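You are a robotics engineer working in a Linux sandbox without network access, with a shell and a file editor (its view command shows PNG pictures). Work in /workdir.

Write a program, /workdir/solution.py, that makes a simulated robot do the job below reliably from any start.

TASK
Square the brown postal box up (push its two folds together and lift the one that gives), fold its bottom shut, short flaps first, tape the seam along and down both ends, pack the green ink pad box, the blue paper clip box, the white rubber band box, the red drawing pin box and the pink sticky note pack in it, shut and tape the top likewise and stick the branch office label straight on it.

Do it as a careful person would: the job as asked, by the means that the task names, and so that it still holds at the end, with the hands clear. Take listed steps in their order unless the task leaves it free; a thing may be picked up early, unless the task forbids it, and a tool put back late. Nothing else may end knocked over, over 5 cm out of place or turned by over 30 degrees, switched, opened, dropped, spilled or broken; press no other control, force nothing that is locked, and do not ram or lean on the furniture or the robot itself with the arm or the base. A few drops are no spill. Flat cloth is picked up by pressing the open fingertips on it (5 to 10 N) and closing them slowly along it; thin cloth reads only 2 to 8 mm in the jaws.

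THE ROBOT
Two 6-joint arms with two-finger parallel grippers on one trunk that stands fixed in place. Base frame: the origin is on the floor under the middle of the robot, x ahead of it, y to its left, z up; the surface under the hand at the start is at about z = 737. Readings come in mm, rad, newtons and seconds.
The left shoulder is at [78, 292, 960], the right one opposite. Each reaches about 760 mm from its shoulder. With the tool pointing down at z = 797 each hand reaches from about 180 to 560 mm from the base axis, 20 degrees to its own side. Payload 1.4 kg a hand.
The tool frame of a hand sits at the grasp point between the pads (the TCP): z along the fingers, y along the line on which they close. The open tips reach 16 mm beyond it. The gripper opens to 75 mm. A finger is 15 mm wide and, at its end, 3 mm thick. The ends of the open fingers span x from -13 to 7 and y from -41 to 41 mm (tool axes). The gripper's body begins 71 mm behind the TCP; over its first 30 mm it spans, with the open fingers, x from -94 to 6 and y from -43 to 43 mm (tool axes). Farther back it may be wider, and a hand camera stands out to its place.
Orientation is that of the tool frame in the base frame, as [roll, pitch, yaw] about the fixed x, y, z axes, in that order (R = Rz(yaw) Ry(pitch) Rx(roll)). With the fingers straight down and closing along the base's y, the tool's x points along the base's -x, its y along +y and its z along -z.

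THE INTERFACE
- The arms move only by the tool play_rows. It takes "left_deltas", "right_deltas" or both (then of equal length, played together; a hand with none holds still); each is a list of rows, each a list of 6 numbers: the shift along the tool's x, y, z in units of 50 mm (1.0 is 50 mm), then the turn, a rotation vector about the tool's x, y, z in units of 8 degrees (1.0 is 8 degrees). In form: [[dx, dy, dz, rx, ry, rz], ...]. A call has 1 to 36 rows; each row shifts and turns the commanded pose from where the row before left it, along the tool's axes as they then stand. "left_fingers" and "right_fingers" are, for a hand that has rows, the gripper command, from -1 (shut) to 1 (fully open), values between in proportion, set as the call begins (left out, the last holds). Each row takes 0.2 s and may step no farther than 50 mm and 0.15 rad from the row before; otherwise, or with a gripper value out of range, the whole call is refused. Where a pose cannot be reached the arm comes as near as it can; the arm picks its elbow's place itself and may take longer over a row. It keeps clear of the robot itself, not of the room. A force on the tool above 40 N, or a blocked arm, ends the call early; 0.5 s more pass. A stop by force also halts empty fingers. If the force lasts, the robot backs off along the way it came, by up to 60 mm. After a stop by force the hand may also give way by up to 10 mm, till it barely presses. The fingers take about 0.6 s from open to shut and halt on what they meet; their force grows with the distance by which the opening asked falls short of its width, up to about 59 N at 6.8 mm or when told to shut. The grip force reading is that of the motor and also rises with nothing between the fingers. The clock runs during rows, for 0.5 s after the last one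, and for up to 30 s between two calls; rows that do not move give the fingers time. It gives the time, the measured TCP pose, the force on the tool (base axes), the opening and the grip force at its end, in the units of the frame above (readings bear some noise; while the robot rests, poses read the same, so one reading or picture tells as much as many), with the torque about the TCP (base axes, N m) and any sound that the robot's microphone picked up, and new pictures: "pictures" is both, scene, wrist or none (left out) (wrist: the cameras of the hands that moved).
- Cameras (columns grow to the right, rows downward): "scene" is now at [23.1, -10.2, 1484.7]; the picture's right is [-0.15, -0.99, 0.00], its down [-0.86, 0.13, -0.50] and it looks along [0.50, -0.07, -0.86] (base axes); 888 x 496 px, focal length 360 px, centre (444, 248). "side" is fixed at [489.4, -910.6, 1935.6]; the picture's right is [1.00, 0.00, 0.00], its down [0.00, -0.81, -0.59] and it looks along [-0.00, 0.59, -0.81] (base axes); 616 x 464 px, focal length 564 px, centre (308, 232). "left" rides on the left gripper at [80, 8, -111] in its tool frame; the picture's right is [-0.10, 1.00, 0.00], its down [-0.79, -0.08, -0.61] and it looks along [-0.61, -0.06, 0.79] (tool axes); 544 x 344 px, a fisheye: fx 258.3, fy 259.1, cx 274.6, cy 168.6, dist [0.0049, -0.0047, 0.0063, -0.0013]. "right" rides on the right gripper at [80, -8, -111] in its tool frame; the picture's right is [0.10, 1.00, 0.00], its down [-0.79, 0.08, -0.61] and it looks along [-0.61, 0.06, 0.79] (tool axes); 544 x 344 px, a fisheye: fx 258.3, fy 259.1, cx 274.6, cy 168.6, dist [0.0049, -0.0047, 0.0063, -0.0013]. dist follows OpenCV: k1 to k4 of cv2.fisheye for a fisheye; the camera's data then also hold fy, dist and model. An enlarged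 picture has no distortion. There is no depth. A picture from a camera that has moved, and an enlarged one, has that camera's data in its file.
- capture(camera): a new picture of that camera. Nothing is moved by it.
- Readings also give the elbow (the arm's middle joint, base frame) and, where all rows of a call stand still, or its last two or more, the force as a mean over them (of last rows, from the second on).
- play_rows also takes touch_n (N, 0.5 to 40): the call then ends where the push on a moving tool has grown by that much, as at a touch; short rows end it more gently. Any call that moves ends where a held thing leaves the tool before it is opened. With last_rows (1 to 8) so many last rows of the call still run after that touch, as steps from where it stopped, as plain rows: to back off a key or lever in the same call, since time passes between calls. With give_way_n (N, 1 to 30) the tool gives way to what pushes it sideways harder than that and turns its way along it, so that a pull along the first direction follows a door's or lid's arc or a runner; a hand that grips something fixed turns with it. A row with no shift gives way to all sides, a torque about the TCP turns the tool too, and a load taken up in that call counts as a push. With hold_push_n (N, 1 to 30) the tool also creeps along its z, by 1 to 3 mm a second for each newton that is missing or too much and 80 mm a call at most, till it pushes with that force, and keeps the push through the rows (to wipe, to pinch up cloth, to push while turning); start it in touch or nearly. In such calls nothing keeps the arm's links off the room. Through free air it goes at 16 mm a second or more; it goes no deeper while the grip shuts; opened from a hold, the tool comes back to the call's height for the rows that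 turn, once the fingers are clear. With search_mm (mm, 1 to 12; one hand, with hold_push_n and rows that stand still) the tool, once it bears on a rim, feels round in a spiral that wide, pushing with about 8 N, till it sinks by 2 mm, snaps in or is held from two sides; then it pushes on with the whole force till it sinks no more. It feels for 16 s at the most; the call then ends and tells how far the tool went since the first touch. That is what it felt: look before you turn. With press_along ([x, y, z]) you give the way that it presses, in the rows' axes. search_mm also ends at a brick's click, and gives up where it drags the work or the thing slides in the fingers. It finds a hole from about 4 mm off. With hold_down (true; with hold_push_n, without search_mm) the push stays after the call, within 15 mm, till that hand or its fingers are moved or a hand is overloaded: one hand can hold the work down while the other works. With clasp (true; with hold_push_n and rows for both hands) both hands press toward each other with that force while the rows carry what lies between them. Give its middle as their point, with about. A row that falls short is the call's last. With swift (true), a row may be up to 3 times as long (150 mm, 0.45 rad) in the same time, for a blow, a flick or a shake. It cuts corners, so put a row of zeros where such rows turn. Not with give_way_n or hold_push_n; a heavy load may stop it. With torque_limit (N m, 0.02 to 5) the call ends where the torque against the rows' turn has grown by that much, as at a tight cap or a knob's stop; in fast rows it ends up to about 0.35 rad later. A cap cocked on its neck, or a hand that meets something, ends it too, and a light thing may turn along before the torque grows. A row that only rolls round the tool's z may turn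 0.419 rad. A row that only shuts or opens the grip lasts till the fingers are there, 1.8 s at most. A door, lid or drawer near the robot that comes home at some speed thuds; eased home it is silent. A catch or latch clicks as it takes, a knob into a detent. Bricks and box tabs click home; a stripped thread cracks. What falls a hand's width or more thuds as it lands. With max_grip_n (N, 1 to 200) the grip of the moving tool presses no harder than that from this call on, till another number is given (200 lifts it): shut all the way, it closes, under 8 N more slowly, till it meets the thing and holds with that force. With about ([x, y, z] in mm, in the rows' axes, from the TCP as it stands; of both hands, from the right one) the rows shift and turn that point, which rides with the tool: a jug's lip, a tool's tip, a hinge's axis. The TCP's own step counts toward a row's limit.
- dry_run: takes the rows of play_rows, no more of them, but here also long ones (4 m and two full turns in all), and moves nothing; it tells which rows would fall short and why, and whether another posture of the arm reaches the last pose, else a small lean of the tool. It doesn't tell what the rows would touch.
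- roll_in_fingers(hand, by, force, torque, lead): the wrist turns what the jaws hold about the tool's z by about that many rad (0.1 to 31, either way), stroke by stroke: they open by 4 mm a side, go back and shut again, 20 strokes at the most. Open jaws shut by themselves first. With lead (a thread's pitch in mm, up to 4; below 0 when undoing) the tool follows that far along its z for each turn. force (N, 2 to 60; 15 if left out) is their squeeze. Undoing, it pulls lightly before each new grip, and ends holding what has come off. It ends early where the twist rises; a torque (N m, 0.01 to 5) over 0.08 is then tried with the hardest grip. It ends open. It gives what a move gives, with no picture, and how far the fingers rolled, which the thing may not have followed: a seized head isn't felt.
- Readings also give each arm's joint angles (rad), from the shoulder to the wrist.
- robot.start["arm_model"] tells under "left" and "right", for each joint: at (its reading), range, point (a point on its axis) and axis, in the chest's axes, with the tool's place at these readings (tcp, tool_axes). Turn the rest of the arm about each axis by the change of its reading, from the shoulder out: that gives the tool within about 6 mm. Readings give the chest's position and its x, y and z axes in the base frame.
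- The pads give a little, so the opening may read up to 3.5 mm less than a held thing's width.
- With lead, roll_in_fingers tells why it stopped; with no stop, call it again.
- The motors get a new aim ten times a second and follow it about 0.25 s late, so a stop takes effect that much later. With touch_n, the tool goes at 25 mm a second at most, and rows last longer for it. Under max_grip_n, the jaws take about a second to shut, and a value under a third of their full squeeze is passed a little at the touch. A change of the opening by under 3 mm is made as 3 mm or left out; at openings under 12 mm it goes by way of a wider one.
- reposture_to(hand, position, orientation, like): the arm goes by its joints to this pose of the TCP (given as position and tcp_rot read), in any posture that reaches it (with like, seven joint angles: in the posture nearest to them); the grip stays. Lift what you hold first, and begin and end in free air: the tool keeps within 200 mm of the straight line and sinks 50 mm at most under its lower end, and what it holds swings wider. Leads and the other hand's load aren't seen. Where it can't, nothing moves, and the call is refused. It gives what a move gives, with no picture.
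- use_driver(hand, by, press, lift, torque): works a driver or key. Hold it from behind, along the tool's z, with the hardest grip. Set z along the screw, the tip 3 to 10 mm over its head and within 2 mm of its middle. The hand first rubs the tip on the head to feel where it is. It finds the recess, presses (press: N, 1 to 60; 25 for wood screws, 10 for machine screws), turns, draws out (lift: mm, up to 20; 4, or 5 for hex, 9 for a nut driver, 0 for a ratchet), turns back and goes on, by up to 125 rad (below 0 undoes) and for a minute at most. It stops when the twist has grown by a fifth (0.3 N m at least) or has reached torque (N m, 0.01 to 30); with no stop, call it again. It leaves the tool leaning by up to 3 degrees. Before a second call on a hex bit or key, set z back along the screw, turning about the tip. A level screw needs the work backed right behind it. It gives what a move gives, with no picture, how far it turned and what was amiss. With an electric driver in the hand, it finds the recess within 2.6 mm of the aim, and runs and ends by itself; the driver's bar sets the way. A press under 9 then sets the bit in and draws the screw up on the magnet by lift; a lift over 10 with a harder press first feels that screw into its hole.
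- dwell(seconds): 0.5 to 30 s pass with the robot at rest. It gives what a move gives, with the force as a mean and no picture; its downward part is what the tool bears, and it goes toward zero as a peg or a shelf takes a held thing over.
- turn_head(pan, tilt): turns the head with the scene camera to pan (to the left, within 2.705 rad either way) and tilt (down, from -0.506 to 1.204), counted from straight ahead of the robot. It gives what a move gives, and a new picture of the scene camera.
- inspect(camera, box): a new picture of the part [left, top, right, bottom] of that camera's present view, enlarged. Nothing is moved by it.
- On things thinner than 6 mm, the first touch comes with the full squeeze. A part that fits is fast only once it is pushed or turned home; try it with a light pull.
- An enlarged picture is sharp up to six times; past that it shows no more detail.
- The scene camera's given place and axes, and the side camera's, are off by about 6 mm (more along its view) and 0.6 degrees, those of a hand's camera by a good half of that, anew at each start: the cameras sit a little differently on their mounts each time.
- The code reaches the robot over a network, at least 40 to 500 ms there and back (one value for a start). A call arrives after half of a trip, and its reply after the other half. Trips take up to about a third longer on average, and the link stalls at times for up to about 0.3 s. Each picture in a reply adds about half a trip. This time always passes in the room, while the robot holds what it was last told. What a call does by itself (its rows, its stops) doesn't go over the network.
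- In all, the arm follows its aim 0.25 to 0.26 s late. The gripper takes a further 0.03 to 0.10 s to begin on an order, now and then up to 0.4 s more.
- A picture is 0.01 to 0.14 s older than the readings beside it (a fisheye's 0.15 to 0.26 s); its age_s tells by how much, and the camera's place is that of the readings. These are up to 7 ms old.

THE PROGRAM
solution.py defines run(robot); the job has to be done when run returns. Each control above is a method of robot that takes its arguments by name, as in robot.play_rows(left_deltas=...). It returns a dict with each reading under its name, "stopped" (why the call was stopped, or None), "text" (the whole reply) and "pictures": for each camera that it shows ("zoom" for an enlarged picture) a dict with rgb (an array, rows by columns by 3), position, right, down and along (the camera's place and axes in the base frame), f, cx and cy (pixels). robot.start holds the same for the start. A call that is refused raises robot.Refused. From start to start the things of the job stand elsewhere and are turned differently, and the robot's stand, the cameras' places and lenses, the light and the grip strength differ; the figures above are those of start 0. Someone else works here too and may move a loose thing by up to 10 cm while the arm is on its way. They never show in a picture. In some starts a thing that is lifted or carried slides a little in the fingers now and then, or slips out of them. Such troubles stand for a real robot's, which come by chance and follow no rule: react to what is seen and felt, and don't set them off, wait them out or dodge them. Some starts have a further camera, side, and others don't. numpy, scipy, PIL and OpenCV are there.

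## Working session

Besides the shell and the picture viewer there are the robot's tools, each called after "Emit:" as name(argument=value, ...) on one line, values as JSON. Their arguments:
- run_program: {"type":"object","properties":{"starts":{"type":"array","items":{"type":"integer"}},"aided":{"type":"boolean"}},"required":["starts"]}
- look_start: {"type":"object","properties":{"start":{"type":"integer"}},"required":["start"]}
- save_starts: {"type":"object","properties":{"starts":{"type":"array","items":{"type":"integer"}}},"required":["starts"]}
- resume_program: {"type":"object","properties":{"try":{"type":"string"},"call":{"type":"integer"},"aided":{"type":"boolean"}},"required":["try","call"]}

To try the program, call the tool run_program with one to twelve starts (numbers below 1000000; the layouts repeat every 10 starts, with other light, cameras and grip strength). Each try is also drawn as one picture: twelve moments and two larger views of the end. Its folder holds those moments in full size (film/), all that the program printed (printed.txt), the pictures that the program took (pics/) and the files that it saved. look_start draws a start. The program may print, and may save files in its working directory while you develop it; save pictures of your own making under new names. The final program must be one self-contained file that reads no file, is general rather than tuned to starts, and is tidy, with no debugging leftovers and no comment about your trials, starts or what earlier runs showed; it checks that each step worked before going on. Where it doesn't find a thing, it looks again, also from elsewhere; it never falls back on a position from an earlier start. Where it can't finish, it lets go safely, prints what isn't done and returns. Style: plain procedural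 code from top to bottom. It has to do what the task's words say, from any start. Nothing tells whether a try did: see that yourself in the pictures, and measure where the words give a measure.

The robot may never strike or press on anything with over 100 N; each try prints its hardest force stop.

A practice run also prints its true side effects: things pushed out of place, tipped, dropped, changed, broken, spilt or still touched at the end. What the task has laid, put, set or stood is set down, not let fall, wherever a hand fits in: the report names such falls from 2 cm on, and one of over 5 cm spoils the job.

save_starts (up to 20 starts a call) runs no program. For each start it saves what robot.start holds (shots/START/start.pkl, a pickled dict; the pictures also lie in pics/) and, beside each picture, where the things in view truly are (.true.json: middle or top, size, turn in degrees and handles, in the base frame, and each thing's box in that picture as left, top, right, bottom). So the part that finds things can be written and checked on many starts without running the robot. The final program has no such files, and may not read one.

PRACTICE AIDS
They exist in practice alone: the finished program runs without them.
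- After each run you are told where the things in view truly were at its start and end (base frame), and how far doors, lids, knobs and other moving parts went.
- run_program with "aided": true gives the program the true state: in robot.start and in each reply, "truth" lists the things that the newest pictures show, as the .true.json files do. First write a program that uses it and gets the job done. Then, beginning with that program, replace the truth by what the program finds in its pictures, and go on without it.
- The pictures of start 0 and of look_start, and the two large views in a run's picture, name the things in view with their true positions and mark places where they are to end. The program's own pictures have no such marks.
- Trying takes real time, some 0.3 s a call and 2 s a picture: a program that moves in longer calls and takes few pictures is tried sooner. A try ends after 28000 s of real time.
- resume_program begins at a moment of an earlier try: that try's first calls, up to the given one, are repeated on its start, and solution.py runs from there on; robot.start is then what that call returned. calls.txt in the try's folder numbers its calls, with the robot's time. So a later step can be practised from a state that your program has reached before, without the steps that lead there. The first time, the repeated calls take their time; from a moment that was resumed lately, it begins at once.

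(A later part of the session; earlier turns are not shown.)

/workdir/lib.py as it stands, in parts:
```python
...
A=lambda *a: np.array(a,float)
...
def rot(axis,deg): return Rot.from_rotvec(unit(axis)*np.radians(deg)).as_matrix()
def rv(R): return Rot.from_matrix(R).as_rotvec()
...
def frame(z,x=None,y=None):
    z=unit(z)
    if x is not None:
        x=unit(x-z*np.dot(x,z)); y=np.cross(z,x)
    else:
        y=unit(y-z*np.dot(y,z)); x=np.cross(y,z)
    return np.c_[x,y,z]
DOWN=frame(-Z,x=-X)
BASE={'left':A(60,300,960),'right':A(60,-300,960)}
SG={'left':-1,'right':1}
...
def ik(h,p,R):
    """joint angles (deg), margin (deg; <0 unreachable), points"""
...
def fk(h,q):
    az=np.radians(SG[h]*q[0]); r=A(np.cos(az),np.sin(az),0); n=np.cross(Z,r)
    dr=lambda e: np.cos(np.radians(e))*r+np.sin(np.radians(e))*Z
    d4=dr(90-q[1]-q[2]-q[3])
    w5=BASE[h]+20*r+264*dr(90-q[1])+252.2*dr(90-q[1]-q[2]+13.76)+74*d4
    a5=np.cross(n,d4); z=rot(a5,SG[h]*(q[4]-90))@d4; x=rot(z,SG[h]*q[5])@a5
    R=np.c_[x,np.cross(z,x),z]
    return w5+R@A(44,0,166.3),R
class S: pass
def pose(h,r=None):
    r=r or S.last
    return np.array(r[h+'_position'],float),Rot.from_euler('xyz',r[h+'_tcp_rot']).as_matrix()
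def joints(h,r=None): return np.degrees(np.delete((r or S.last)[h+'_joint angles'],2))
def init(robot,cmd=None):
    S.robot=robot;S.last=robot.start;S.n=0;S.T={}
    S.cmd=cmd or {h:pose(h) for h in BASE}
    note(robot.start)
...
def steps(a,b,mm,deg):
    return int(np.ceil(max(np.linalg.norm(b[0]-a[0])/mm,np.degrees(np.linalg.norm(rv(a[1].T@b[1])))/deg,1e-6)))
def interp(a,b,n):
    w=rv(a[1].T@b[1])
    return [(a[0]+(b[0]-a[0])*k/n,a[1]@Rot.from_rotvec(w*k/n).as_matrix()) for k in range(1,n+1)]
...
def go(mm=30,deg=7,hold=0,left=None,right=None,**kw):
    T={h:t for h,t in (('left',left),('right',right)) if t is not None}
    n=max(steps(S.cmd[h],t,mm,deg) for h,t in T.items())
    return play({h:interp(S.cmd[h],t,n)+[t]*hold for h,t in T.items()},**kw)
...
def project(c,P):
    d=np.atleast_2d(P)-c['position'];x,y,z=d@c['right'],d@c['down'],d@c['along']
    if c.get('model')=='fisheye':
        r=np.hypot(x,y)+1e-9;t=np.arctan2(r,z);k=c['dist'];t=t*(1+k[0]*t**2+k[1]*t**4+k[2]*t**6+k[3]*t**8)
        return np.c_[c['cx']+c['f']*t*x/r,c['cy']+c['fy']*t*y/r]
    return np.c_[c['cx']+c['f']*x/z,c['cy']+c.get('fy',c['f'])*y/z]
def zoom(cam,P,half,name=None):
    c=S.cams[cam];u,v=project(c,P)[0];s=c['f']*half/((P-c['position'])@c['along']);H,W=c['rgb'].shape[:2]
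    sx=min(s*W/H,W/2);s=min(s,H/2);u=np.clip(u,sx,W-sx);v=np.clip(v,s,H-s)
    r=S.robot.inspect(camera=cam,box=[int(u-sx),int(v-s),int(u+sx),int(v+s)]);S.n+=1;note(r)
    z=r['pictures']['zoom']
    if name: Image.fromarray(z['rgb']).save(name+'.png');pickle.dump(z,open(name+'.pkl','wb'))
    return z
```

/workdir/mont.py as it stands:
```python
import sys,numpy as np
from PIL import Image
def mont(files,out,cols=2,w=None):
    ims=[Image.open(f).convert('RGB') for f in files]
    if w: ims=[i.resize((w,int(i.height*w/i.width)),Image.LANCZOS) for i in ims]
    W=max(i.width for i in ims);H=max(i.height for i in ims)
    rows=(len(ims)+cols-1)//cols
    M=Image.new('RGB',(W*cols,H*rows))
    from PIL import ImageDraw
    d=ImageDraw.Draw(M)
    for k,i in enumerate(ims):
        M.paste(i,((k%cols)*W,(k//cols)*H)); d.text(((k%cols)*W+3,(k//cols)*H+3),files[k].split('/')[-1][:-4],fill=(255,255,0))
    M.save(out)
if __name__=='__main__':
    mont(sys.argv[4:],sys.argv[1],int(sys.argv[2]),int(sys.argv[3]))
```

```bash
cd /workdir/runs/003_start6; head -32 printed.txt; python3 ../../mont.py ../../v/a.png 4 500 g?scene.png g?side.png
```

```text
/workdir/runs/003_start6
start l t 0.0 p [ 333.1  272.1 1001. ] dp [0. 0. 0.] dr [0. 0. 0.] F [-0.2, -0.5, 0.5] gap 75.0
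start r t 0.0 p [ 268.4  -73.4 1019.8] dp [0. 0. 0.] dr [0. 0. 0.] F [-0.3, 0.2, 0.5] gap 75.0
zero r t 1.2 p [ 268.6  -73.5 1019.8] dp [ 0.2 -0.1  0. ] dr [ 0.  -0.1  0.1] F [1.0, 0.5, 0.3] gap 75.0
0.7770740985870361
zero r t 2.3 p [ 268.6  -73.5 1019.8] dp [ 0.2 -0.1  0. ] dr [ 0.  -0.1  0.1] F [0.4, 0.3, 0.1] gap 75.0
0.7433805465698242
zero r t 3.5 p [ 268.6  -73.5 1019.8] dp [ 0.2 -0.1  0. ] dr [ 0.  -0.1  0.1] F [-0.6, 0.3, -1.1] gap 75.0
0.7261507511138916
time_s: 3.5
left_position: [333.1, 272.4, 1001.0]
left_tcp_rot: [3.131, 0.005, 3.14]
left_force: [-0.2, 0.2, 0.1]
left_mean force: [-0.07, -0.03, -0.21]
left_moment: [0.0, 0.0, -0.02]
left_finger_gap: 75.0
left_grip_force: 0.0
left_joint angles: [0.093, 0.175, 0.0, 1.552, 1.41, 1.581, 0.091]
left_elbow: [125.2, 293.9, 1219.8]
right_position: [268.6, -73.5, 1019.8]
right_tcp_rot: [3.131, 0.031, -3.136]
right_force: [-0.6, 0.3, -1.1]
right_mean force: [0.14, 0.01, 0.12]
right_moment: [-0.03, 0.02, -0.01]
right_finger_gap: 75.0
right_grip_force: 0.1
right_joint angles: [0.738, 0.244, 0.0, 1.386, 1.482, 1.583, 0.731]
right_elbow: [122.1, -244.1, 1215.9]
right joints allow a turn about the tool's z of: [1.222, -2.967]
chest position: [0.0, 0.1, 959.8]
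chest axes: [[1.0, 0.0, 0.0], [0.0, 1.0, 0.0], [0.0, 0.0, 1.0]]
mv r t 5.7 p [ 389.6 -199.7  902.2] dp [-10.4   0.3   2.2] dr [-1.   0.9 -1.2] F [-2.9, -1.3, -1.1] gap 75.0
```

View /workdir/v/a.png

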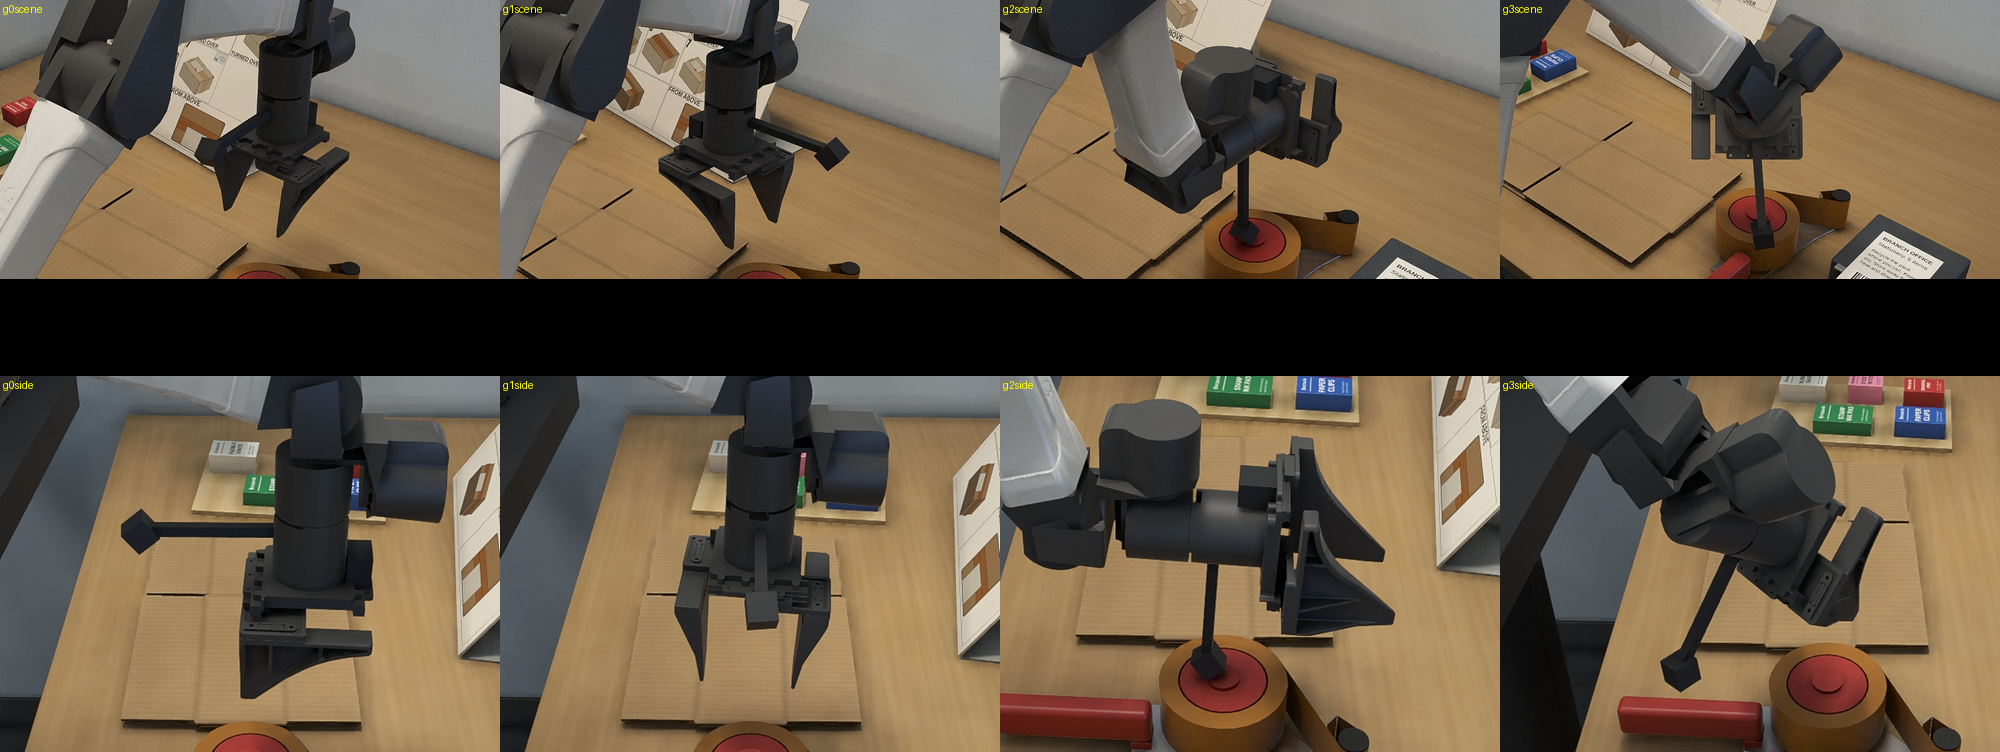

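```bash
cd /workdir; cat >> lib.py <<'E'
def jac(h,q):
    p,R=fk(h,q);J=np.zeros((6,6))
    for i in range(6):
        d=q.copy();d[i]+=0.01;p2,R2=fk(h,d)
        J[:,i]=np.r_[(p2-p)/1000,rv(R2@R.T)]/np.radians(0.01)
    return J
E
cat > solution.py <<'E'
import sys,os,time; sys.path.insert(0,'/workdir')
from lib import *
def run(robot):
    init(robot);S.cams=robot.start['pictures']
    rng=np.random.default_rng(0);D=[]
    def rec(tag):
        D.append((tag,dict(S.cmd),{k:v for k,v in S.last.items() if k not in('pictures',)}))
    for i in range(16):
        T={}
        for h in BASE:
            while 1:
                p=A(rng.uniform(300,480),-SG[h]*rng.uniform(130,350),rng.uniform(880,1000));R=Rot.from_rotvec(rng.normal(size=3)*.3).as_matrix()@DOWN
                if ik(h,p,R)[1]>6:break
            T[h]=(p,R)
        go(**T);rec('a');go(**T);rec('b');go(**T,pictures='wrist');rec('c')
        for h in BASE: pickle.dump(S.last['pictures'][h],open(f'w{i}{h}.pkl','wb'))
    pickle.dump(D,open('D.pkl','wb'))
E
```

```text
(no output)
```

Emit:
run_program(starts=[6,16,3], aided=true)

```text
start 6: the program ran to its end; ended at 57 s after 48 calls; force stops 0; side effects: none; picture: runs/004_start6/film.png
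truly, at the start (base frame, mm): brown postal box middle [453.0, 29.0, 744.0], turned -87.0 degrees; green ink pad box middle [482.0, 236.0, 761.0], turned 87.0 degrees; brown postal box inside top [413.0, 27.0, 820.0], turned -87.0 degrees; blue paper clip box middle [592.0, 231.0, 763.0], turned 87.0 degrees; white rubber band box middle [418.0, 329.0, 765.0], turned 87.0 degrees; red drawing pin box middle [600.0, 320.0, 764.0], turned 87.0 degrees; pink sticky note pack middle [512.0, 324.0, 766.0], turned 87.0 degrees; branch office label middle [492.0, -503.0, 817.0], turned -90.0 degrees; brown postal box back bottom flap middle [377.0, -125.0, 753.0], turned to 0.0 degrees (shut 90.0, open 0.0); brown postal box right bottom flap middle [383.0, -160.0, 746.0], turned to -0.0 degrees (shut 90.0, open 0.0); goods board middle [506.0, 280.0, 746.0], turned 87.0 degrees; brown postal box front bottom flap middle [369.0, 25.0, 744.0], turned to 0.0 degrees (shut 90.0, open 0.0); brown postal box left bottom flap middle [371.0, 60.0, 750.0], turned to 0.0 degrees (shut 90.0, open 0.0); brown postal box back wall middle [461.0, -120.0, 753.0], turned to 178.0 degrees (shut 90.0, open 0.0); brown postal box right wall middle [463.0, -156.0, 746.0], turned to 2.0 degrees (shut 90.0, open 0.0); brown postal box left wall middle [451.0, 64.0, 750.0], turned to 2.0 degrees (shut 90.0, open 0.0)
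truly, at the end (base frame, mm): brown postal box middle [453.0, 29.0, 744.0], turned -87.0 degrees; green ink pad box middle [482.0, 236.0, 761.0], turned 87.0 degrees; brown postal box inside top [413.0, 27.0, 820.0], turned -87.0 degrees; blue paper clip box middle [592.0, 231.0, 763.0], turned 87.0 degrees; white rubber band box middle [418.0, 329.0, 765.0], turned 87.0 degrees; red drawing pin box middle [600.0, 320.0, 764.0], turned 87.0 degrees; pink sticky note pack middle [512.0, 324.0, 766.0], turned 87.0 degrees; branch office label middle [492.0, -503.0, 817.0], turned -90.0 degrees; red tape gun middle [447.0, -336.0, 771.0], turned 2.0 degrees; brown postal box right bottom flap middle [383.0, -160.0, 746.0], turned to -0.0 degrees (shut 90.0, open 0.0); brown postal box back bottom flap middle [377.0, -125.0, 753.0], turned to 0.0 degrees (shut 90.0, open 0.0); brown postal box right wall middle [463.0, -156.0, 746.0], turned to 2.0 degrees (shut 90.0, open 0.0); brown postal box back wall middle [461.0, -120.0, 753.0], turned to 178.0 degrees (shut 90.0, open 0.0); goods board middle [506.0, 280.0, 746.0], turned 87.0 degrees; brown postal box left wall middle [451.0, 64.0, 750.0], turned to 2.0 degrees (shut 90.0, open 0.0); brown postal box left bottom flap middle [371.0, 60.0, 750.0], turned to 0.0 degrees (shut 90.0, open 0.0)
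truly, parts that move: brown postal box back bottom flap turns from 90 (shut) to 0 (open) degrees: 0 at the start, 0 to 0 on the way, 0 at the end; brown postal box right bottom flap turns from 90 (shut) to 0 (open) degrees: -0 at the start, -0 to -0 on the way, -0 at the end; brown postal box front bottom flap turns from 90 (shut) to 0 (open) degrees: 0 at the start, 0 to 0 on the way, 0 at the end; brown postal box left bottom flap turns from 90 (shut) to 0 (open) degrees: 0 at the start, 0 to 0 on the way, 0 at the end; brown postal box back wall turns from 90 (shut) to 0 (open) degrees: 178 at the start, 178 to 178 on the way, 178 at the end; brown postal box right wall turns from 90 (shut) to 0 (open) degrees: 2 at the start, 2 to 2 on the way, 2 at the end; brown postal box left wall turns from 90 (shut) to 0 (open) degrees: 2 at the start, 2 to 2 on the way, 2 at the end; brown postal box left top flap turns from 90 (shut) to 0 (open) degrees: 0 at the start, 0 to 0 on the way, 0 at the end

start 16: the program ran to its end; ended at 69 s after 48 calls; force stops 0; side effects: none; picture: runs/004_start16/film.png
truly, at the start (base frame, mm): brown postal box middle [453.0, 29.0, 745.0], turned -87.0 degrees; green ink pad box middle [482.0, 236.0, 762.0], turned 87.0 degrees; brown postal box inside top [413.0, 27.0, 822.0], turned -87.0 degrees; blue paper clip box middle [592.0, 231.0, 764.0], turned 87.0 degrees; white rubber band box middle [418.0, 329.0, 766.0], turned 87.0 degrees; red drawing pin box middle [600.0, 320.0, 765.0], turned 87.0 degrees; pink sticky note pack middle [512.0, 324.0, 767.0], turned 87.0 degrees; branch office label middle [492.0, -503.0, 819.0], turned -90.0 degrees; brown postal box back bottom flap middle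 [377.0, -125.0, 754.0], turned to 0.0 degrees (shut 90.0, open 0.0); brown postal box right bottom flap middle [383.0, -160.0, 748.0], turned to -0.0 degrees (shut 90.0, open 0.0); brown postal box front bottom flap middle [369.0, 25.0, 745.0], turned to 0.0 degrees (shut 90.0, open 0.0); brown postal box back wall middle [461.0, -120.0, 754.0], turned to 178.0 degrees (shut 90.0, open 0.0); brown postal box right wall middle [463.0, -156.0, 748.0], turned to 2.0 degrees (shut 90.0, open 0.0); brown postal box left bottom flap middle [371.0, 60.0, 752.0], turned to 0.0 degrees (shut 90.0, open 0.0); goods board middle [506.0, 280.0, 747.0], turned 87.0 degrees; brown postal box left wall middle [451.0, 64.0, 752.0], turned to 2.0 degrees (shut 90.0, open 0.0)
truly, at the end (base frame, mm): brown postal box middle [453.0, 29.0, 745.0], turned -87.0 degrees; green ink pad box middle [482.0, 236.0, 762.0], turned 87.0 degrees; brown postal box inside top [413.0, 27.0, 822.0], turned -87.0 degrees; blue paper clip box middle [592.0, 231.0, 764.0], turned 87.0 degrees; white rubber band box middle [418.0, 329.0, 766.0], turned 87.0 degrees; red drawing pin box middle [600.0, 320.0, 765.0], turned 87.0 degrees; pink sticky note pack middle [512.0, 324.0, 767.0], turned 87.0 degrees; branch office label middle [492.0, -503.0, 819.0], turned -90.0 degrees; red tape gun middle [447.0, -336.0, 772.0], turned 2.0 degrees; brown postal box right bottom flap middle [383.0, -160.0, 748.0], turned to -0.0 degrees (shut 90.0, open 0.0); brown postal box back bottom flap middle [377.0, -125.0, 754.0], turned to 0.0 degrees (shut 90.0, open 0.0); brown postal box right wall middle [463.0, -156.0, 748.0], turned to 2.0 degrees (shut 90.0, open 0.0); goods board middle [506.0, 280.0,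 747.0], turned 87.0 degrees; brown postal box back wall middle [461.0, -120.0, 754.0], turned to 178.0 degrees (shut 90.0, open 0.0); brown postal box left wall middle [451.0, 64.0, 752.0], turned to 2.0 degrees (shut 90.0, open 0.0); brown postal box left bottom flap middle [371.0, 60.0, 752.0], turned to 0.0 degrees (shut 90.0, open 0.0)
truly, parts that move: brown postal box back bottom flap turns from 90 (shut) to 0 (open) degrees: 0 at the start, 0 to 0 on the way, 0 at the end; brown postal box right bottom flap turns from 90 (shut) to 0 (open) degrees: -0 at the start, -0 to -0 on the way, -0 at the end; brown postal box front bottom flap turns from 90 (shut) to 0 (open) degrees: 0 at the start, 0 to 0 on the way, 0 at the end; brown postal box back wall turns from 90 (shut) to 0 (open) degrees: 178 at the start, 178 to 178 on the way, 178 at the end; brown postal box right wall turns from 90 (shut) to 0 (open) degrees: 2 at the start, 2 to 2 on the way, 2 at the end; brown postal box left bottom flap turns from 90 (shut) to 0 (open) degrees: 0 at the start, 0 to 0 on the way, 0 at the end; brown postal box left wall turns from 90 (shut) to 0 (open) degrees: 2 at the start, 2 to 2 on the way, 2 at the end; brown postal box left top flap turns from 90 (shut) to 0 (open) degrees: 0 at the start, 0 to 0 on the way, 0 at the end

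start 3: the program ran to its end; ended at 74 s after 48 calls; force stops 0; side effects: none; picture: runs/004_start3/film.png
truly, at the start (base frame, mm): green ink pad box middle [517.0, 435.0, 769.0], turned -92.0 degrees; brown postal box inside top [455.0, 153.0, 828.0], turned -102.0 degrees; blue paper clip box middle [407.0, 438.0, 771.0], turned -92.0 degrees; white rubber band box middle [582.0, 343.0, 773.0], turned -92.0 degrees; red drawing pin box middle [400.0, 348.0, 772.0], turned -92.0 degrees; pink sticky note pack middle [488.0, 345.0, 774.0], turned -92.0 degrees; branch office label middle [406.0, -366.0, 825.0], turned -100.0 degrees; brown postal box back bottom flap middle [381.0, 16.0, 761.0], turned to 0.0 degrees (shut 90.0, open 0.0); brown postal box right bottom flap middle [377.0, -19.0, 754.0], turned to -0.0 degrees (shut 90.0, open 0.0); brown postal box back wall middle [463.0, -2.0, 761.0], turned to 178.0 degrees (shut 90.0, open 0.0); brown postal box right wall middle [455.0, -36.0, 754.0], turned to 2.0 degrees (shut 90.0, open 0.0); brown postal box front bottom flap middle [412.0, 163.0, 752.0], turned to 0.0 degrees (shut 90.0, open 0.0); brown postal box left bottom flap middle [423.0, 196.0, 758.0], turned to 0.0 degrees (shut 90.0, open 0.0); brown postal box left wall middle [501.0, 179.0, 758.0], turned to 2.0 degrees (shut 90.0, open 0.0); brown postal box back top flap middle [545.0, -19.0, 761.0], turned to 0.0 degrees (shut 90.0, open 0.0); brown postal box right top flap middle [534.0, -52.0, 754.0], turned to -0.0 degrees (shut 90.0, open 0.0)
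truly, at the end (base frame, mm): green ink pad box middle [517.0, 435.0, 769.0], turned -92.0 degrees; brown postal box inside top [455.0, 153.0, 828.0], turned -102.0 degrees; blue paper clip box middle [407.0, 438.0, 771.0], turned -92.0 degrees; white rubber band box middle [582.0, 343.0, 773.0], turned -92.0 degrees; red drawing pin box middle [400.0, 348.0, 772.0], turned -92.0 degrees; pink sticky note pack middle [488.0, 345.0, 774.0], turned -92.0 degrees; branch office label middle [406.0, -366.0, 825.0], turned -100.0 degrees; label feeder middle [432.0, -371.0, 787.0], turned -100.0 degrees; red tape gun middle [464.0, -211.0, 779.0], turned -3.0 degrees; brown postal box left bottom flap middle [423.0, 196.0, 758.0], turned to 0.0 degrees (shut 90.0, open 0.0); brown postal box front bottom flap middle [412.0, 163.0, 752.0], turned to 0.0 degrees (shut 90.0, open 0.0); brown postal box left wall middle [501.0, 179.0, 758.0], turned to 2.0 degrees (shut 90.0, open 0.0); goods board middle [494.0, 390.0, 754.0], turned -92.0 degrees; brown postal box left top flap middle [579.0, 163.0, 758.0], turned to 0.0 degrees (shut 90.0, open 0.0); brown postal box right bottom flap middle [377.0, -19.0, 754.0], turned to -0.0 degrees (shut 90.0, open 0.0); brown postal box front top flap middle [576.0, 128.0, 752.0], turned to 0.0 degrees (shut 90.0, open 0.0)
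truly, parts that move: brown postal box back bottom flap turns from 90 (shut) to 0 (open) degrees: 0 at the start, 0 to 0 on the way, 0 at the end; brown postal box right bottom flap turns from 90 (shut) to 0 (open) degrees: -0 at the start, -0 to -0 on the way, -0 at the end; brown postal box back wall turns from 90 (shut) to 0 (open) degrees: 178 at the start, 178 to 178 on the way, 178 at the end; brown postal box right wall turns from 90 (shut) to 0 (open) degrees: 2 at the start, 2 to 2 on the way, 2 at the end; brown postal box front bottom flap turns from 90 (shut) to 0 (open) degrees: 0 at the start, 0 to 0 on the way, 0 at the end; brown postal box left bottom flap turns from 90 (shut) to 0 (open) degrees: 0 at the start, 0 to 0 on the way, 0 at the end; brown postal box left wall turns from 90 (shut) to 0 (open) degrees: 2 at the start, 2 to 2 on the way, 2 at the end; brown postal box back top flap turns from 90 (shut) to 0 (open) degrees: 0 at the start, 0 to 0 on the way, 0 at the end
```

```bash
cd /workdir; cat > an1.py <<'E'
from lib import *
np.set_printoptions(precision=2)
for st in (6,16,3):
  D=pickle.load(open(f'runs/004_start{st}/D.pkl','rb'))
  for h in BASE:
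    E=[];T=[];Q=[];tags=[]
    for tag,cmd,r in D:
        q=joints(h,r);qc=ik(h,*cmd[h])[0];E.append(q-qc);Q.append(qc);tags.append(tag)
        T.append(jac(h,q).T@np.r_[r[h+'_force'],r[h+'_moment']])
    E=np.array(E);T=np.array(T);Q=np.array(Q)
    s=np.sign(np.diff(Q[::3],axis=0))
    print(st,h,'lag a',-(E[3::3]*s).mean(0),'b',-(E[4::3]*s).mean(0),'c',-(E[5::3]*s).mean(0))
    co=[np.polyfit(s[:,j],E[5::3,j],1) for j in range(6)]
    print('   fr',np.array([-c[0] for c in co]),'bias',np.array([c[1] for c in co]),'res',np.array([np.std(E[5::3,j]-np.polyval(co[j],s[:,j])) for j in range(6)]))
    print('   kp',np.array([np.polyfit(np.radians(E[2::3,j]),T[2::3,j],1)[0] for j in range(6)]))
    if st==6 and h=='right':
        print(np.c_[np.diff(Q[::3],axis=0),E[5::3]].round(1))
E
python3 an1.py
```

```text
6 left lag a [0.34 1.13 0.78 1.21 1.52 1.55] b [0.23 1.05 0.65 0.53 0.65 0.62] c [0.23 1.05 0.64 0.53 0.63 0.62]
   fr [0.23 1.02 0.67 0.54 0.63 0.62] bias [-0.02 -0.15  0.48 -0.16 -0.01 -0.01] res [0.16 0.33 0.54 0.55 0.12 0.16]
   kp [ 12.83 -10.96  50.23 -14.18   2.25   3.42]
6 right lag a [0.38 1.13 1.06 1.18 1.7  1.03] b [0.32 1.01 0.8  0.55 0.85 0.53] c [0.32 1.   0.79 0.54 0.84 0.53]
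   fr [0.29 1.   0.78 0.56 0.83 0.6 ] bias [-0.17 -0.    0.12 -0.21 -0.18 -0.2 ] res [0.17 0.28 0.33 0.39 0.14 0.31]
   kp [ -2.6  -11.61  57.85 -19.91   3.09   2.57]
[[ -9.1 -10.2  28.2 -23.  -46.8 -10.6   0.2   1.   -0.7   0.9   0.9   0.5]
 [  6.3  27.3 -43.1  30.4  13.9   3.6  -0.6  -1.4   1.4  -0.7  -0.9  -1.1]
 [  1.9 -30.9  26.5   3.3  30.3  -2.9  -0.4   1.2  -0.7  -0.8  -1.1   0.5]
 [ 11.   27.7 -19.4  -1.3 -15.1  26.9  -0.3  -1.4   1.4   0.    0.5  -0.8]
 [-38.1   6.3  -6.1 -11.5 -33.4 -29.4  -0.1  -0.9   0.8  -0.7   0.9   0.3]
 [ 14.6 -44.6  37.5   0.1  20.8  -0.3  -0.6   0.4  -0.5  -0.8  -1.   -0.5]
 [ 19.7  16.2  -1.2  -1.9  11.   35.8  -0.6  -0.8   1.    0.3  -0.9  -1.1]
 [-25.1  23.4 -49.3  18.9 -14.  -14.1   0.3  -1.2   0.8  -0.7   0.6   0.7]
 [ 21.5 -11.5  10.2  -1.5  -7.5   1.7  -0.1   1.   -0.2   0.4   0.7  -0.5]
 [-14.9   8.2 -13.4   2.   18.9  -5.9  -0.1  -0.6   0.5  -0.5  -0.9   0.6]
 [ 10.3 -32.5  55.1 -23.   26.5  24.1  -0.5   0.9  -0.4   0.1  -1.2  -0.6]
 [-17.   31.4 -42.    7.8 -27.5 -23.5   0.2  -0.8   1.   -0.9   0.6   0.7]
 [  8.4 -13.5  19.1  18.1  15.6  -7.2  -0.5   1.5  -1.1  -0.9  -1.1   0.3]
 [ 23.8   9.3 -18.6  -8.2  -9.5  -4.3  -0.4  -0.9   0.3   0.9   0.4   0.5]
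 [ -9.3  -9.2  27.2  -3.6  11.7  -3.2   0.2   1.   -1.1   0.8  -1.    0.4]]
16 left lag a [0.35 1.15 0.89 1.08 1.47 1.44] b [0.29 1.09 0.75 0.49 0.61 0.55] c [0.29 1.09 0.75 0.49 0.61 0.55]
   fr [0.3  1.09 0.77 0.51 0.61 0.55] bias [ 0.02 -0.02  0.38 -0.2   0.03 -0.02] res [0.12 0.21 0.56 0.44 0.17 0.12]
   kp [ 21.87 -10.82  47.67 -14.98  -1.1    4.93]
16 right lag a [0.36 1.25 1.24 1.   1.59 1.04] b [0.27 1.12 0.99 0.58 0.82 0.46] c [0.27 1.12 0.99 0.58 0.82 0.46]
   fr [0.25 1.12 0.99 0.58 0.82 0.46] bias [-0.12  0.05  0.11 -0.06 -0.09 -0.01] res [0.15 0.18 0.23 0.42 0.2  0.3 ]
   kp [ 26.5  -14.31  50.2  -21.31   2.55   4.4 ]
3 left lag a [0.45 1.23 0.88 1.1  1.39 1.43] b [0.39 1.11 0.76 0.5  0.68 0.55] c [0.39 1.11 0.76 0.5  0.68 0.55]
   fr [0.39 1.1  0.79 0.51 0.69 0.55] bias [-0.03 -0.07  0.4  -0.14 -0.08  0.  ] res [0.13 0.25 0.45 0.44 0.13 0.12]
   kp [  9.26 -11.81  49.86 -21.17   0.63   5.06]
3 right lag a [0.4  1.12 1.17 0.94 1.51 0.87] b [0.32 1.06 0.99 0.39 0.76 0.47] c [0.32 1.06 0.99 0.39 0.76 0.47]
   fr [0.29 1.06 0.97 0.4  0.75 0.5 ] bias [-0.14 -0.06  0.35 -0.17 -0.15 -0.08] res [0.13 0.28 0.28 0.39 0.16 0.32]
   kp [ 28.27 -11.94  44.84 -22.16   1.16   3.51]
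```

```bash
cd /workdir; cat > an2.py <<'E'
from lib import *
import cv2,sys
st=int(sys.argv[1])
D=pickle.load(open(f'runs/004_start{st}/D.pkl','rb'))
T={}
for _,_,r in D:
    for t in r['truth']:T[t['name']]=t
def rect(c,s,yaw,z):
    R=rot(Z,yaw);P=[np.r_[c[:2],z]+R@A(a*s[0]/2,b*s[1]/2,0) for a,b in((1,1),(1,-1),(-1,-1),(-1,1),(1,1))]
    return np.concatenate([np.linspace(P[i],P[i+1],10) for i in range(4)])
L=[rect(t['centre'],t['size'],t['yaw'],t['foot_top_z'][1]) for n,t in T.items() if 'foot_top_z' in t and 'gun' not in n and 'postal' not in n]
for n in('back','left'):
    t=T[f'brown postal box {n} wall'];L.append(rect(t['centre'],[220 if n=='back' else 150,240],T['brown postal box inside']['yaw'],t['centre'][2]+2))
ims=[]
for h in BASE:
  for i in (0,3,6):
    c=pickle.load(open(f'runs/004_start{st}/w{i}{h}.pkl','rb'));im=c['rgb'].copy()
    for l in L: cv2.polylines(im,[(project(c,l)*16).astype(np.int32)],False,(0,255,255),1,cv2.LINE_AA,4)
    p,R=pose(h,D[i*3+2][2])
    for s in(1,-1):
        cv2.polylines(im,[(project(c,p+A([7,37.5*s,-20],[7,37.5*s,16],[-8,37.5*s,16],[-8,37.5*s,0])@R.T)*16).astype(np.int32)],False,(255,0,255),1,cv2.LINE_AA,4)
    ims.append(im)
Image.fromarray(np.vstack([np.hstack(ims[:3]),np.hstack(ims[3:])])).save('v/a.png')
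E
python3 an2.py 6
```

```text
(no output)
```

View /workdir/v/a.png

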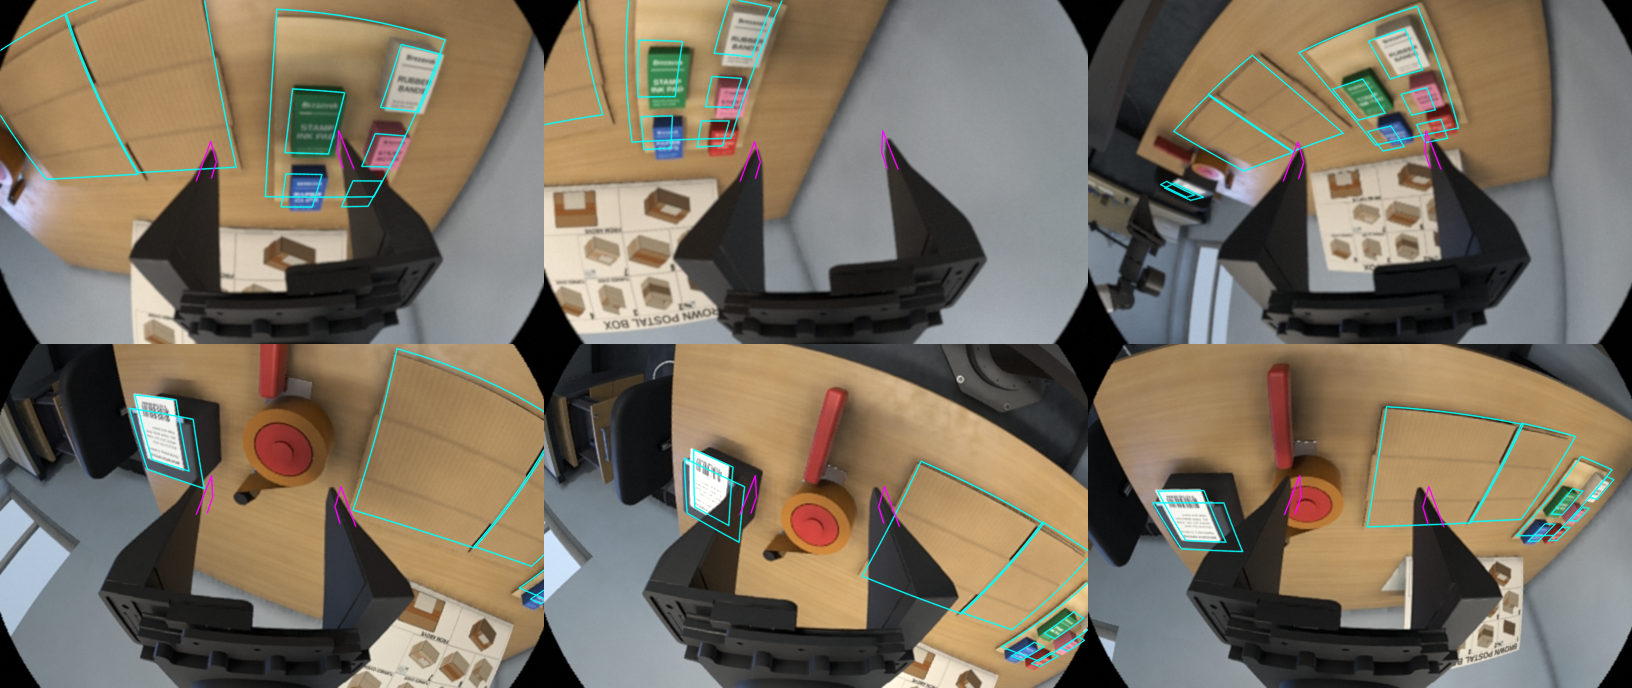

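```bash
cd /workdir; cat >> lib.py <<'E'

# ---------- friction-compensated motion ----------
import os,copy
FR=A(.3,1.05,.85,.5,.7,.55)
def init(robot,resume=None):
    S.robot=robot;S.last=robot.start;S.n=0;S.T={};S.log={};S.v={}
    if resume:
        S.n=resume[1];st=pickle.load(open(f'/workdir/runs/{resume[0]}/state.pkl','rb'));S.cams=st['cams'];S.log=st
        S.cmd,S.des,S.qd,S.sg,S.bias,S.T,S.v,S.last=copy.deepcopy(st[S.n])
    else:
        S.cams=robot.start['pictures'];S.cmd={h:pose(h) for h in BASE};S.des=dict(S.cmd)
        S.qd={h:ik(h,*S.des[h])[0] for h in BASE};S.sg={h:np.zeros(6) for h in BASE};S.bias={h:np.zeros(6) for h in BASE}
        note(robot.start)
def note(r):
    for t in r.get('truth',[]) or []: S.T[t['name'].replace('brown postal box ','')]=dict(t,n=S.n)
    S.log[S.n]=copy.deepcopy((S.cmd,S.des,S.qd,S.sg,S.bias,S.T,S.v,{k:v for k,v in S.last.items() if k!='pictures'}))
def finish():
    S.log['cams']=S.cams;pickle.dump(S.log,open('state.pkl','wb'))
    print('calls',S.n)
def play(paths,bias=None,**kw):
    n=len(next(iter(paths.values())));b0=dict(S.bias)
    for i in range(0,n,36):
        a=dict(kw)
        for h,P in paths.items():
            c=S.cmd[h];rows=[];worst=99
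            for k,t in enumerate(P[i:i+36]):
                q,m,_=ik(h,*t)
                if m<worst: worst=m;wq=q
                S.sg[h]=np.clip(S.sg[h]+(q-S.qd[h])/0.3,-1,1);S.qd[h]=q;S.des[h]=t
                if bias and h in bias: S.bias[h]=b0[h]+(bias[h]-b0[h])*(i+k+1)/n
                p,R=fk(h,q+FR*S.sg[h]+S.bias[h])
                rows.append([float(v) for v in np.r_[c[1].T@(p-c[0])/50,np.degrees(rv(c[1].T@R))/8]]);c=(p,R)
            if worst<0: print('MARGIN',h,round(worst,1),wq)
            a[h+'_deltas']=rows;S.cmd[h]=c
        S.last=S.robot.play_rows(**a);S.n+=1;note(S.last)
        if S.last['stopped']:
            print('STOPPED',S.last['stopped']);break
    return S.last
def go(mm=30,deg=6,hold=1,left=None,right=None,**kw):
    T={h:t for h,t in (('left',left),('right',right)) if t is not None}
    n=max(steps(S.des[h],t,mm,deg) for h,t in T.items())
    return play({h:interp(S.des[h],t,n)+[t]*hold for h,t in T.items()},**kw)
def show(tag,hs=('left','right')):
    for h in hs:
        p,R=pose(h);c=S.des[h]
        print(S.n,tag,h[0],'p',p,'dp',p-c[0],'dq',joints(h)-S.qd[h],'F',S.last[h+'_force'],'gap',S.last[h+'_finger_gap'])
def boxstate(tag):
    o=''
    for n,t in S.T.items():
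        if 'now' in t and t['n']>=S.n-2: o+=' '+''.join(w[0] for w in n.split())+'=%d'%t['now']
    t=S.T['inside'];print(S.n,tag,'inside',t['top'],t['yaw'],o)
def look(name,P,half=200,cams=('scene','side')):
    for c in cams: zoom(c,A(*P),half,f'{name}_{c}')
    boxstate(name)
def tip(p,R,off=A(0,0,16)): return (np.asarray(p,float)-R@off,R)
E
cat > solution.py <<'E'
import sys,os,time,io,contextlib,traceback; sys.path.insert(0,'/workdir')
import lib,exp
def run(robot):
    import shutil;shutil.copy('/workdir/exp.py','exp.txt')
    with open('out.txt','w') as f, contextlib.redirect_stdout(f):
        try: exp.run(robot)
        except Exception: traceback.print_exc(file=f)
        lib.finish()
E
cp solution.py wrapper.py
cat > last.sh <<'E'
#!/bin/bash
# last.sh cols width glob...
d=$(ls -dt /workdir/runs/*/ | head -1); cd $d; echo $d; cat out.txt
if [ $# -gt 0 ]; then c=$1; w=$2; shift; shift; python3 /workdir/mont.py /workdir/v/a.png $c $w $(ls -tr $@); fi
E
chmod +x last.sh
cat > exp.py <<'E'
from lib import *
def run(robot):
    init(robot)
    tz=742;u=rot(Z,-87)@X;w=np.cross(Z,u)   # u to the right, w away
    L=A(453,29,tz)-110*u;P=L+220*u
    RL=frame(-Z*np.cos(.45)+u*np.sin(.45),x=-w);RR=frame(-Z*np.cos(.3)-u*np.sin(.3),x=-w)
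    go(left=tip(L-22*u+60*Z,RL),right=tip(P+165*u+70*Z,RR),left_fingers=-1,right_fingers=-1)
    go(10,left=tip(L-22*u-3*Z,RL),right=tip(P+165*u-1*Z,RR));show('down');look('a',P)
    go(5,left=tip(L-2*u-3*Z,RL),right=tip(P+150*u-1*Z,RR));show('touch')
    go(5,left=tip(L+8*u-3*Z,RL),right=tip(P+140*u-1*Z,RR));show('squeeze');look('b',P)
    a0=0
    for a1 in (15,40,65,90):
        path=[]
        for a in np.linspace(a0,a1,8)[1:]:
            t=.3+.4*a/90;RR=frame(-Z*np.cos(t)-u*np.sin(t),x=-w)
            path.append(tip(P+(150-15*a/90)*(u*np.cos(np.radians(a))+Z*np.sin(np.radians(a)))-10*u,RR))
        play({'right':path});show(f'arc{a1}');look(f'c{a1}',P+50*Z);a0=a1
    S.v.update(L=L,P=P,u=u,w=w)
    go(10,right=tip(P+90*u+160*Z,RR));look('rel',P+50*Z)
    robot.dwell(seconds=10);S.n+=1;look('rel2',P+50*Z)
E
```

```text
(no output)
```

Emit:
run_program(starts=[6], aided=true)

```text
start 6: the program ran to its end; ended at 33 s after 26 calls; force stops 0; side effects: post carton right is still touched; post carton left is still touched; picture: runs/005_start6/film.png
truly, at the start (base frame, mm): brown postal box middle [453.0, 29.0, 744.0], turned -87.0 degrees; green ink pad box middle [482.0, 236.0, 761.0], turned 87.0 degrees; brown postal box inside top [413.0, 27.0, 820.0], turned -87.0 degrees; blue paper clip box middle [592.0, 231.0, 763.0], turned 87.0 degrees; white rubber band box middle [418.0, 329.0, 765.0], turned 87.0 degrees; red drawing pin box middle [600.0, 320.0, 764.0], turned 87.0 degrees; pink sticky note pack middle [512.0, 324.0, 766.0], turned 87.0 degrees; branch office label middle [492.0, -503.0, 817.0], turned -90.0 degrees; brown postal box back bottom flap middle [377.0, -125.0, 753.0], turned to 0.0 degrees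 (shut 90.0, open 0.0); brown postal box right bottom flap middle [383.0, -160.0, 746.0], turned to -0.0 degrees (shut 90.0, open 0.0); goods board middle [506.0, 280.0, 746.0], turned 87.0 degrees; brown postal box front bottom flap middle [369.0, 25.0, 744.0], turned to 0.0 degrees (shut 90.0, open 0.0); brown postal box left bottom flap middle [371.0, 60.0, 750.0], turned to 0.0 degrees (shut 90.0, open 0.0); brown postal box back wall middle [461.0, -120.0, 753.0], turned to 178.0 degrees (shut 90.0, open 0.0); brown postal box right wall middle [463.0, -156.0, 746.0], turned to 2.0 degrees (shut 90.0, open 0.0); brown postal box left wall middle [451.0, 64.0, 750.0], turned to 2.0 degrees (shut 90.0, open 0.0)
truly, at the end (base frame, mm): brown postal box middle [454.0, 60.0, 790.0], turned -87.0 degrees; green ink pad box middle [482.0, 236.0, 761.0], turned 87.0 degrees; brown postal box inside top [413.0, 91.0, 860.0], turned -87.0 degrees; blue paper clip box middle [592.0, 231.0, 763.0], turned 87.0 degrees; white rubber band box middle [418.0, 329.0, 765.0], turned 87.0 degrees; red drawing pin box middle [600.0, 320.0, 764.0], turned 87.0 degrees; pink sticky note pack middle [512.0, 324.0, 766.0], turned 87.0 degrees; branch office label middle [492.0, -503.0, 817.0], turned -90.0 degrees; brown postal box left wall middle [452.0, 95.0, 781.0], turned to 2.0 degrees (shut 90.0, open 0.0); brown postal box right wall middle [464.0, -106.0, 872.0], turned to 2.0 degrees (shut 90.0, open 0.0); brown postal box left top flap middle [532.0, 99.0, 781.0], turned to 0.0 degrees (shut 90.0, open 0.0); brown postal box left bottom flap middle [372.0, 90.0, 781.0], turned to 0.0 degrees (shut 90.0, open 0.0); brown postal box right bottom flap middle [384.0, -110.0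, 872.0], turned to -0.0 degrees (shut 90.0, open 0.0); brown postal box right top flap middle [543.0, -101.0, 871.0], turned to -0.0 degrees (shut 90.0, open 0.0); brown postal box back wall middle [462.0, -71.0, 862.0], turned to 178.0 degrees (shut 90.0, open 0.0); goods board middle [506.0, 280.0, 746.0], turned 87.0 degrees
truly, parts that move: brown postal box back bottom flap turns from 90 (shut) to 0 (open) degrees: 0 at the start, 0 to 0 on the way, 0 at the end; brown postal box right bottom flap turns from 90 (shut) to 0 (open) degrees: -0 at the start, -0 to -0 on the way, -0 at the end; brown postal box front bottom flap turns from 90 (shut) to 0 (open) degrees: 0 at the start, 0 to 0 on the way, 0 at the end; brown postal box left bottom flap turns from 90 (shut) to 0 (open) degrees: 0 at the start, 0 to 0 on the way, 0 at the end; brown postal box back wall turns from 90 (shut) to 0 (open) degrees: 178 at the start, 178 to 178 on the way, 178 at the end; brown postal box right wall turns from 90 (shut) to 0 (open) degrees: 2 at the start, 2 to 2 on the way, 2 at the end; brown postal box left wall turns from 90 (shut) to 0 (open) degrees: 2 at the start, 2 to 2 on the way, 2 at the end; brown postal box right top flap turns from 90 (shut) to 0 (open) degrees: -0 at the start, -0 to -0 on the way, -0 at the end
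```

```bash
cd /workdir; ./last.sh 4 400 '*_scene.png'
```

```text
/workdir/runs/005_start6/
2 down l p [442.5 169.2 754.8] dp [-3.2  1.4  1.4] dq [-0.1 -0.4  0.4  0.5 -0.  -0.2] F [0.1, 1.7, 2.4] gap 0.0
2 down r p [ 466.1 -247.1  766.3] dp [-1.5  3.2 10. ] dq [-0.1 -1.4  0.3  1.1 -1.2  0.2] F [0.5, -0.1, 4.6] gap 0.0
4 a inside [413.0, 27.0, 820.0] -87.0  rbf=0 lbf=0 bw=178 rw=2 lw=2 rtf=0
5 touch l p [448.1 148.1 755.6] dp [1.3 0.3 2.2] dq [-0.1 -0.3  0.1 -0.1 -0.   0. ] F [-2.5, 1.7, 1.6] gap 0.0
5 touch r p [ 466.9 -233.1  759.8] dp [0.  2.3 3.5] dq [-0.1 -0.5  0.2  0.2 -1.1 -0.1] F [1.6, -1.3, 0.7] gap 0.0
6 squeeze l p [448.1 145.1 755.2] dp [0.8 7.3 1.8] dq [-0.7 -0.  -0.5  1.4  0.7 -0.6] F [-4.7, 4.2, 2.7] gap 0.0
6 squeeze r p [ 466.2 -230.1  759.2] dp [-0.1 -4.7  2.9] dq [-0.6 -0.4 -0.   0.6  0.1 -0.4] F [-0.2, -2.6, 1.4] gap 0.0
8 b inside [413.0, 29.0, 821.0] -87.0  rbf=0 lbf=0 bw=178 rw=2 lw=2 rtf=0 ltf=0
9 arc15 l p [448.2 145.  755.2] dp [0.9 7.2 1.8] dq [-0.7 -0.  -0.6  1.4  0.7 -0.5] F [-3.4, 2.9, 2.6] gap 0.0
9 arc15 r p [ 464.3 -229.8  786.8] dp [ -1.7 -10.9  -8.3] dq [-0.2  0.5  0.5 -0.5  3.2 -0.2] F [0.0, -1.9, -1.5] gap 0.0
11 c15 inside [411.0, 35.0, 828.0] -87.0  rbf=0 lbf=0 bw=178 rw=2 lw=2 rtf=0 ltf=0
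12 arc40 l p [448.3 145.2 755.2] dp [1.  7.4 1.8] dq [-0.7 -0.  -0.6  1.5  0.9 -0.2] F [-4.0, 3.3, 2.3] gap 0.0
12 arc40 r p [ 465.8 -220.9  835.7] dp [  1.4 -33.  -12.6] dq [-2.   0.3  0.6 -0.1  6.7 -1.9] F [-0.5, -6.4, -0.3] gap 0.0
14 c40 inside [411.0, 47.0, 841.0] -87.0  rbf=0 lbf=0 bw=178 rw=2 lw=2 rtf=0 ltf=0
15 arc65 l p [449.2 148.2 755.1] dp [ 1.9 10.4  1.7] dq [-0.9 -0.  -0.9  2.   1.6 -0.1] F [-1.7, 5.0, 7.8] gap 0.0
15 arc65 r p [ 475.1 -205.4  869.1] dp [ 13.3 -66.9 -12.3] dq [-4.6 -0.3 -0.8  1.7 12.3 -3.9] F [-0.2, -15.6, 2.5] gap 0.0
17 c65 inside [414.0, 59.0, 849.0] -85.0  rbf=0 lbf=0 bw=178 rw=2 lw=2 rtf=0 ltf=0
18 arc90 l p [450.6 161.7 755.5] dp [ 3.3 23.9  2.1] dq [-2.1 -0.3 -1.1  3.2  3.3 -0.3] F [-1.3, 10.1, 9.3] gap 0.0
18 arc90 r p [ 489.5 -183.3  875.9] dp [  30.7 -102.1  -13.3] dq [-7.9 -1.5 -1.1  3.2 17.2 -5.9] F [3.5, -25.6, 8.0] gap 0.0
20 c90 inside [420.0, 74.0, 852.0] -82.0  rbf=0 lbf=0 bw=178 rw=2 lw=2 rtf=0 ltf=0
23 rel inside [413.0, 91.0, 860.0] -87.0  rbf=0 lbf=0 bw=178 rw=2 lw=2 rtf=0 ltf=0
26 rel2 inside [413.0, 91.0, 860.0] -87.0  rbf=0 lbf=0 bw=178 rw=2 lw=2 rtf=0 ltf=0
calls 26
```

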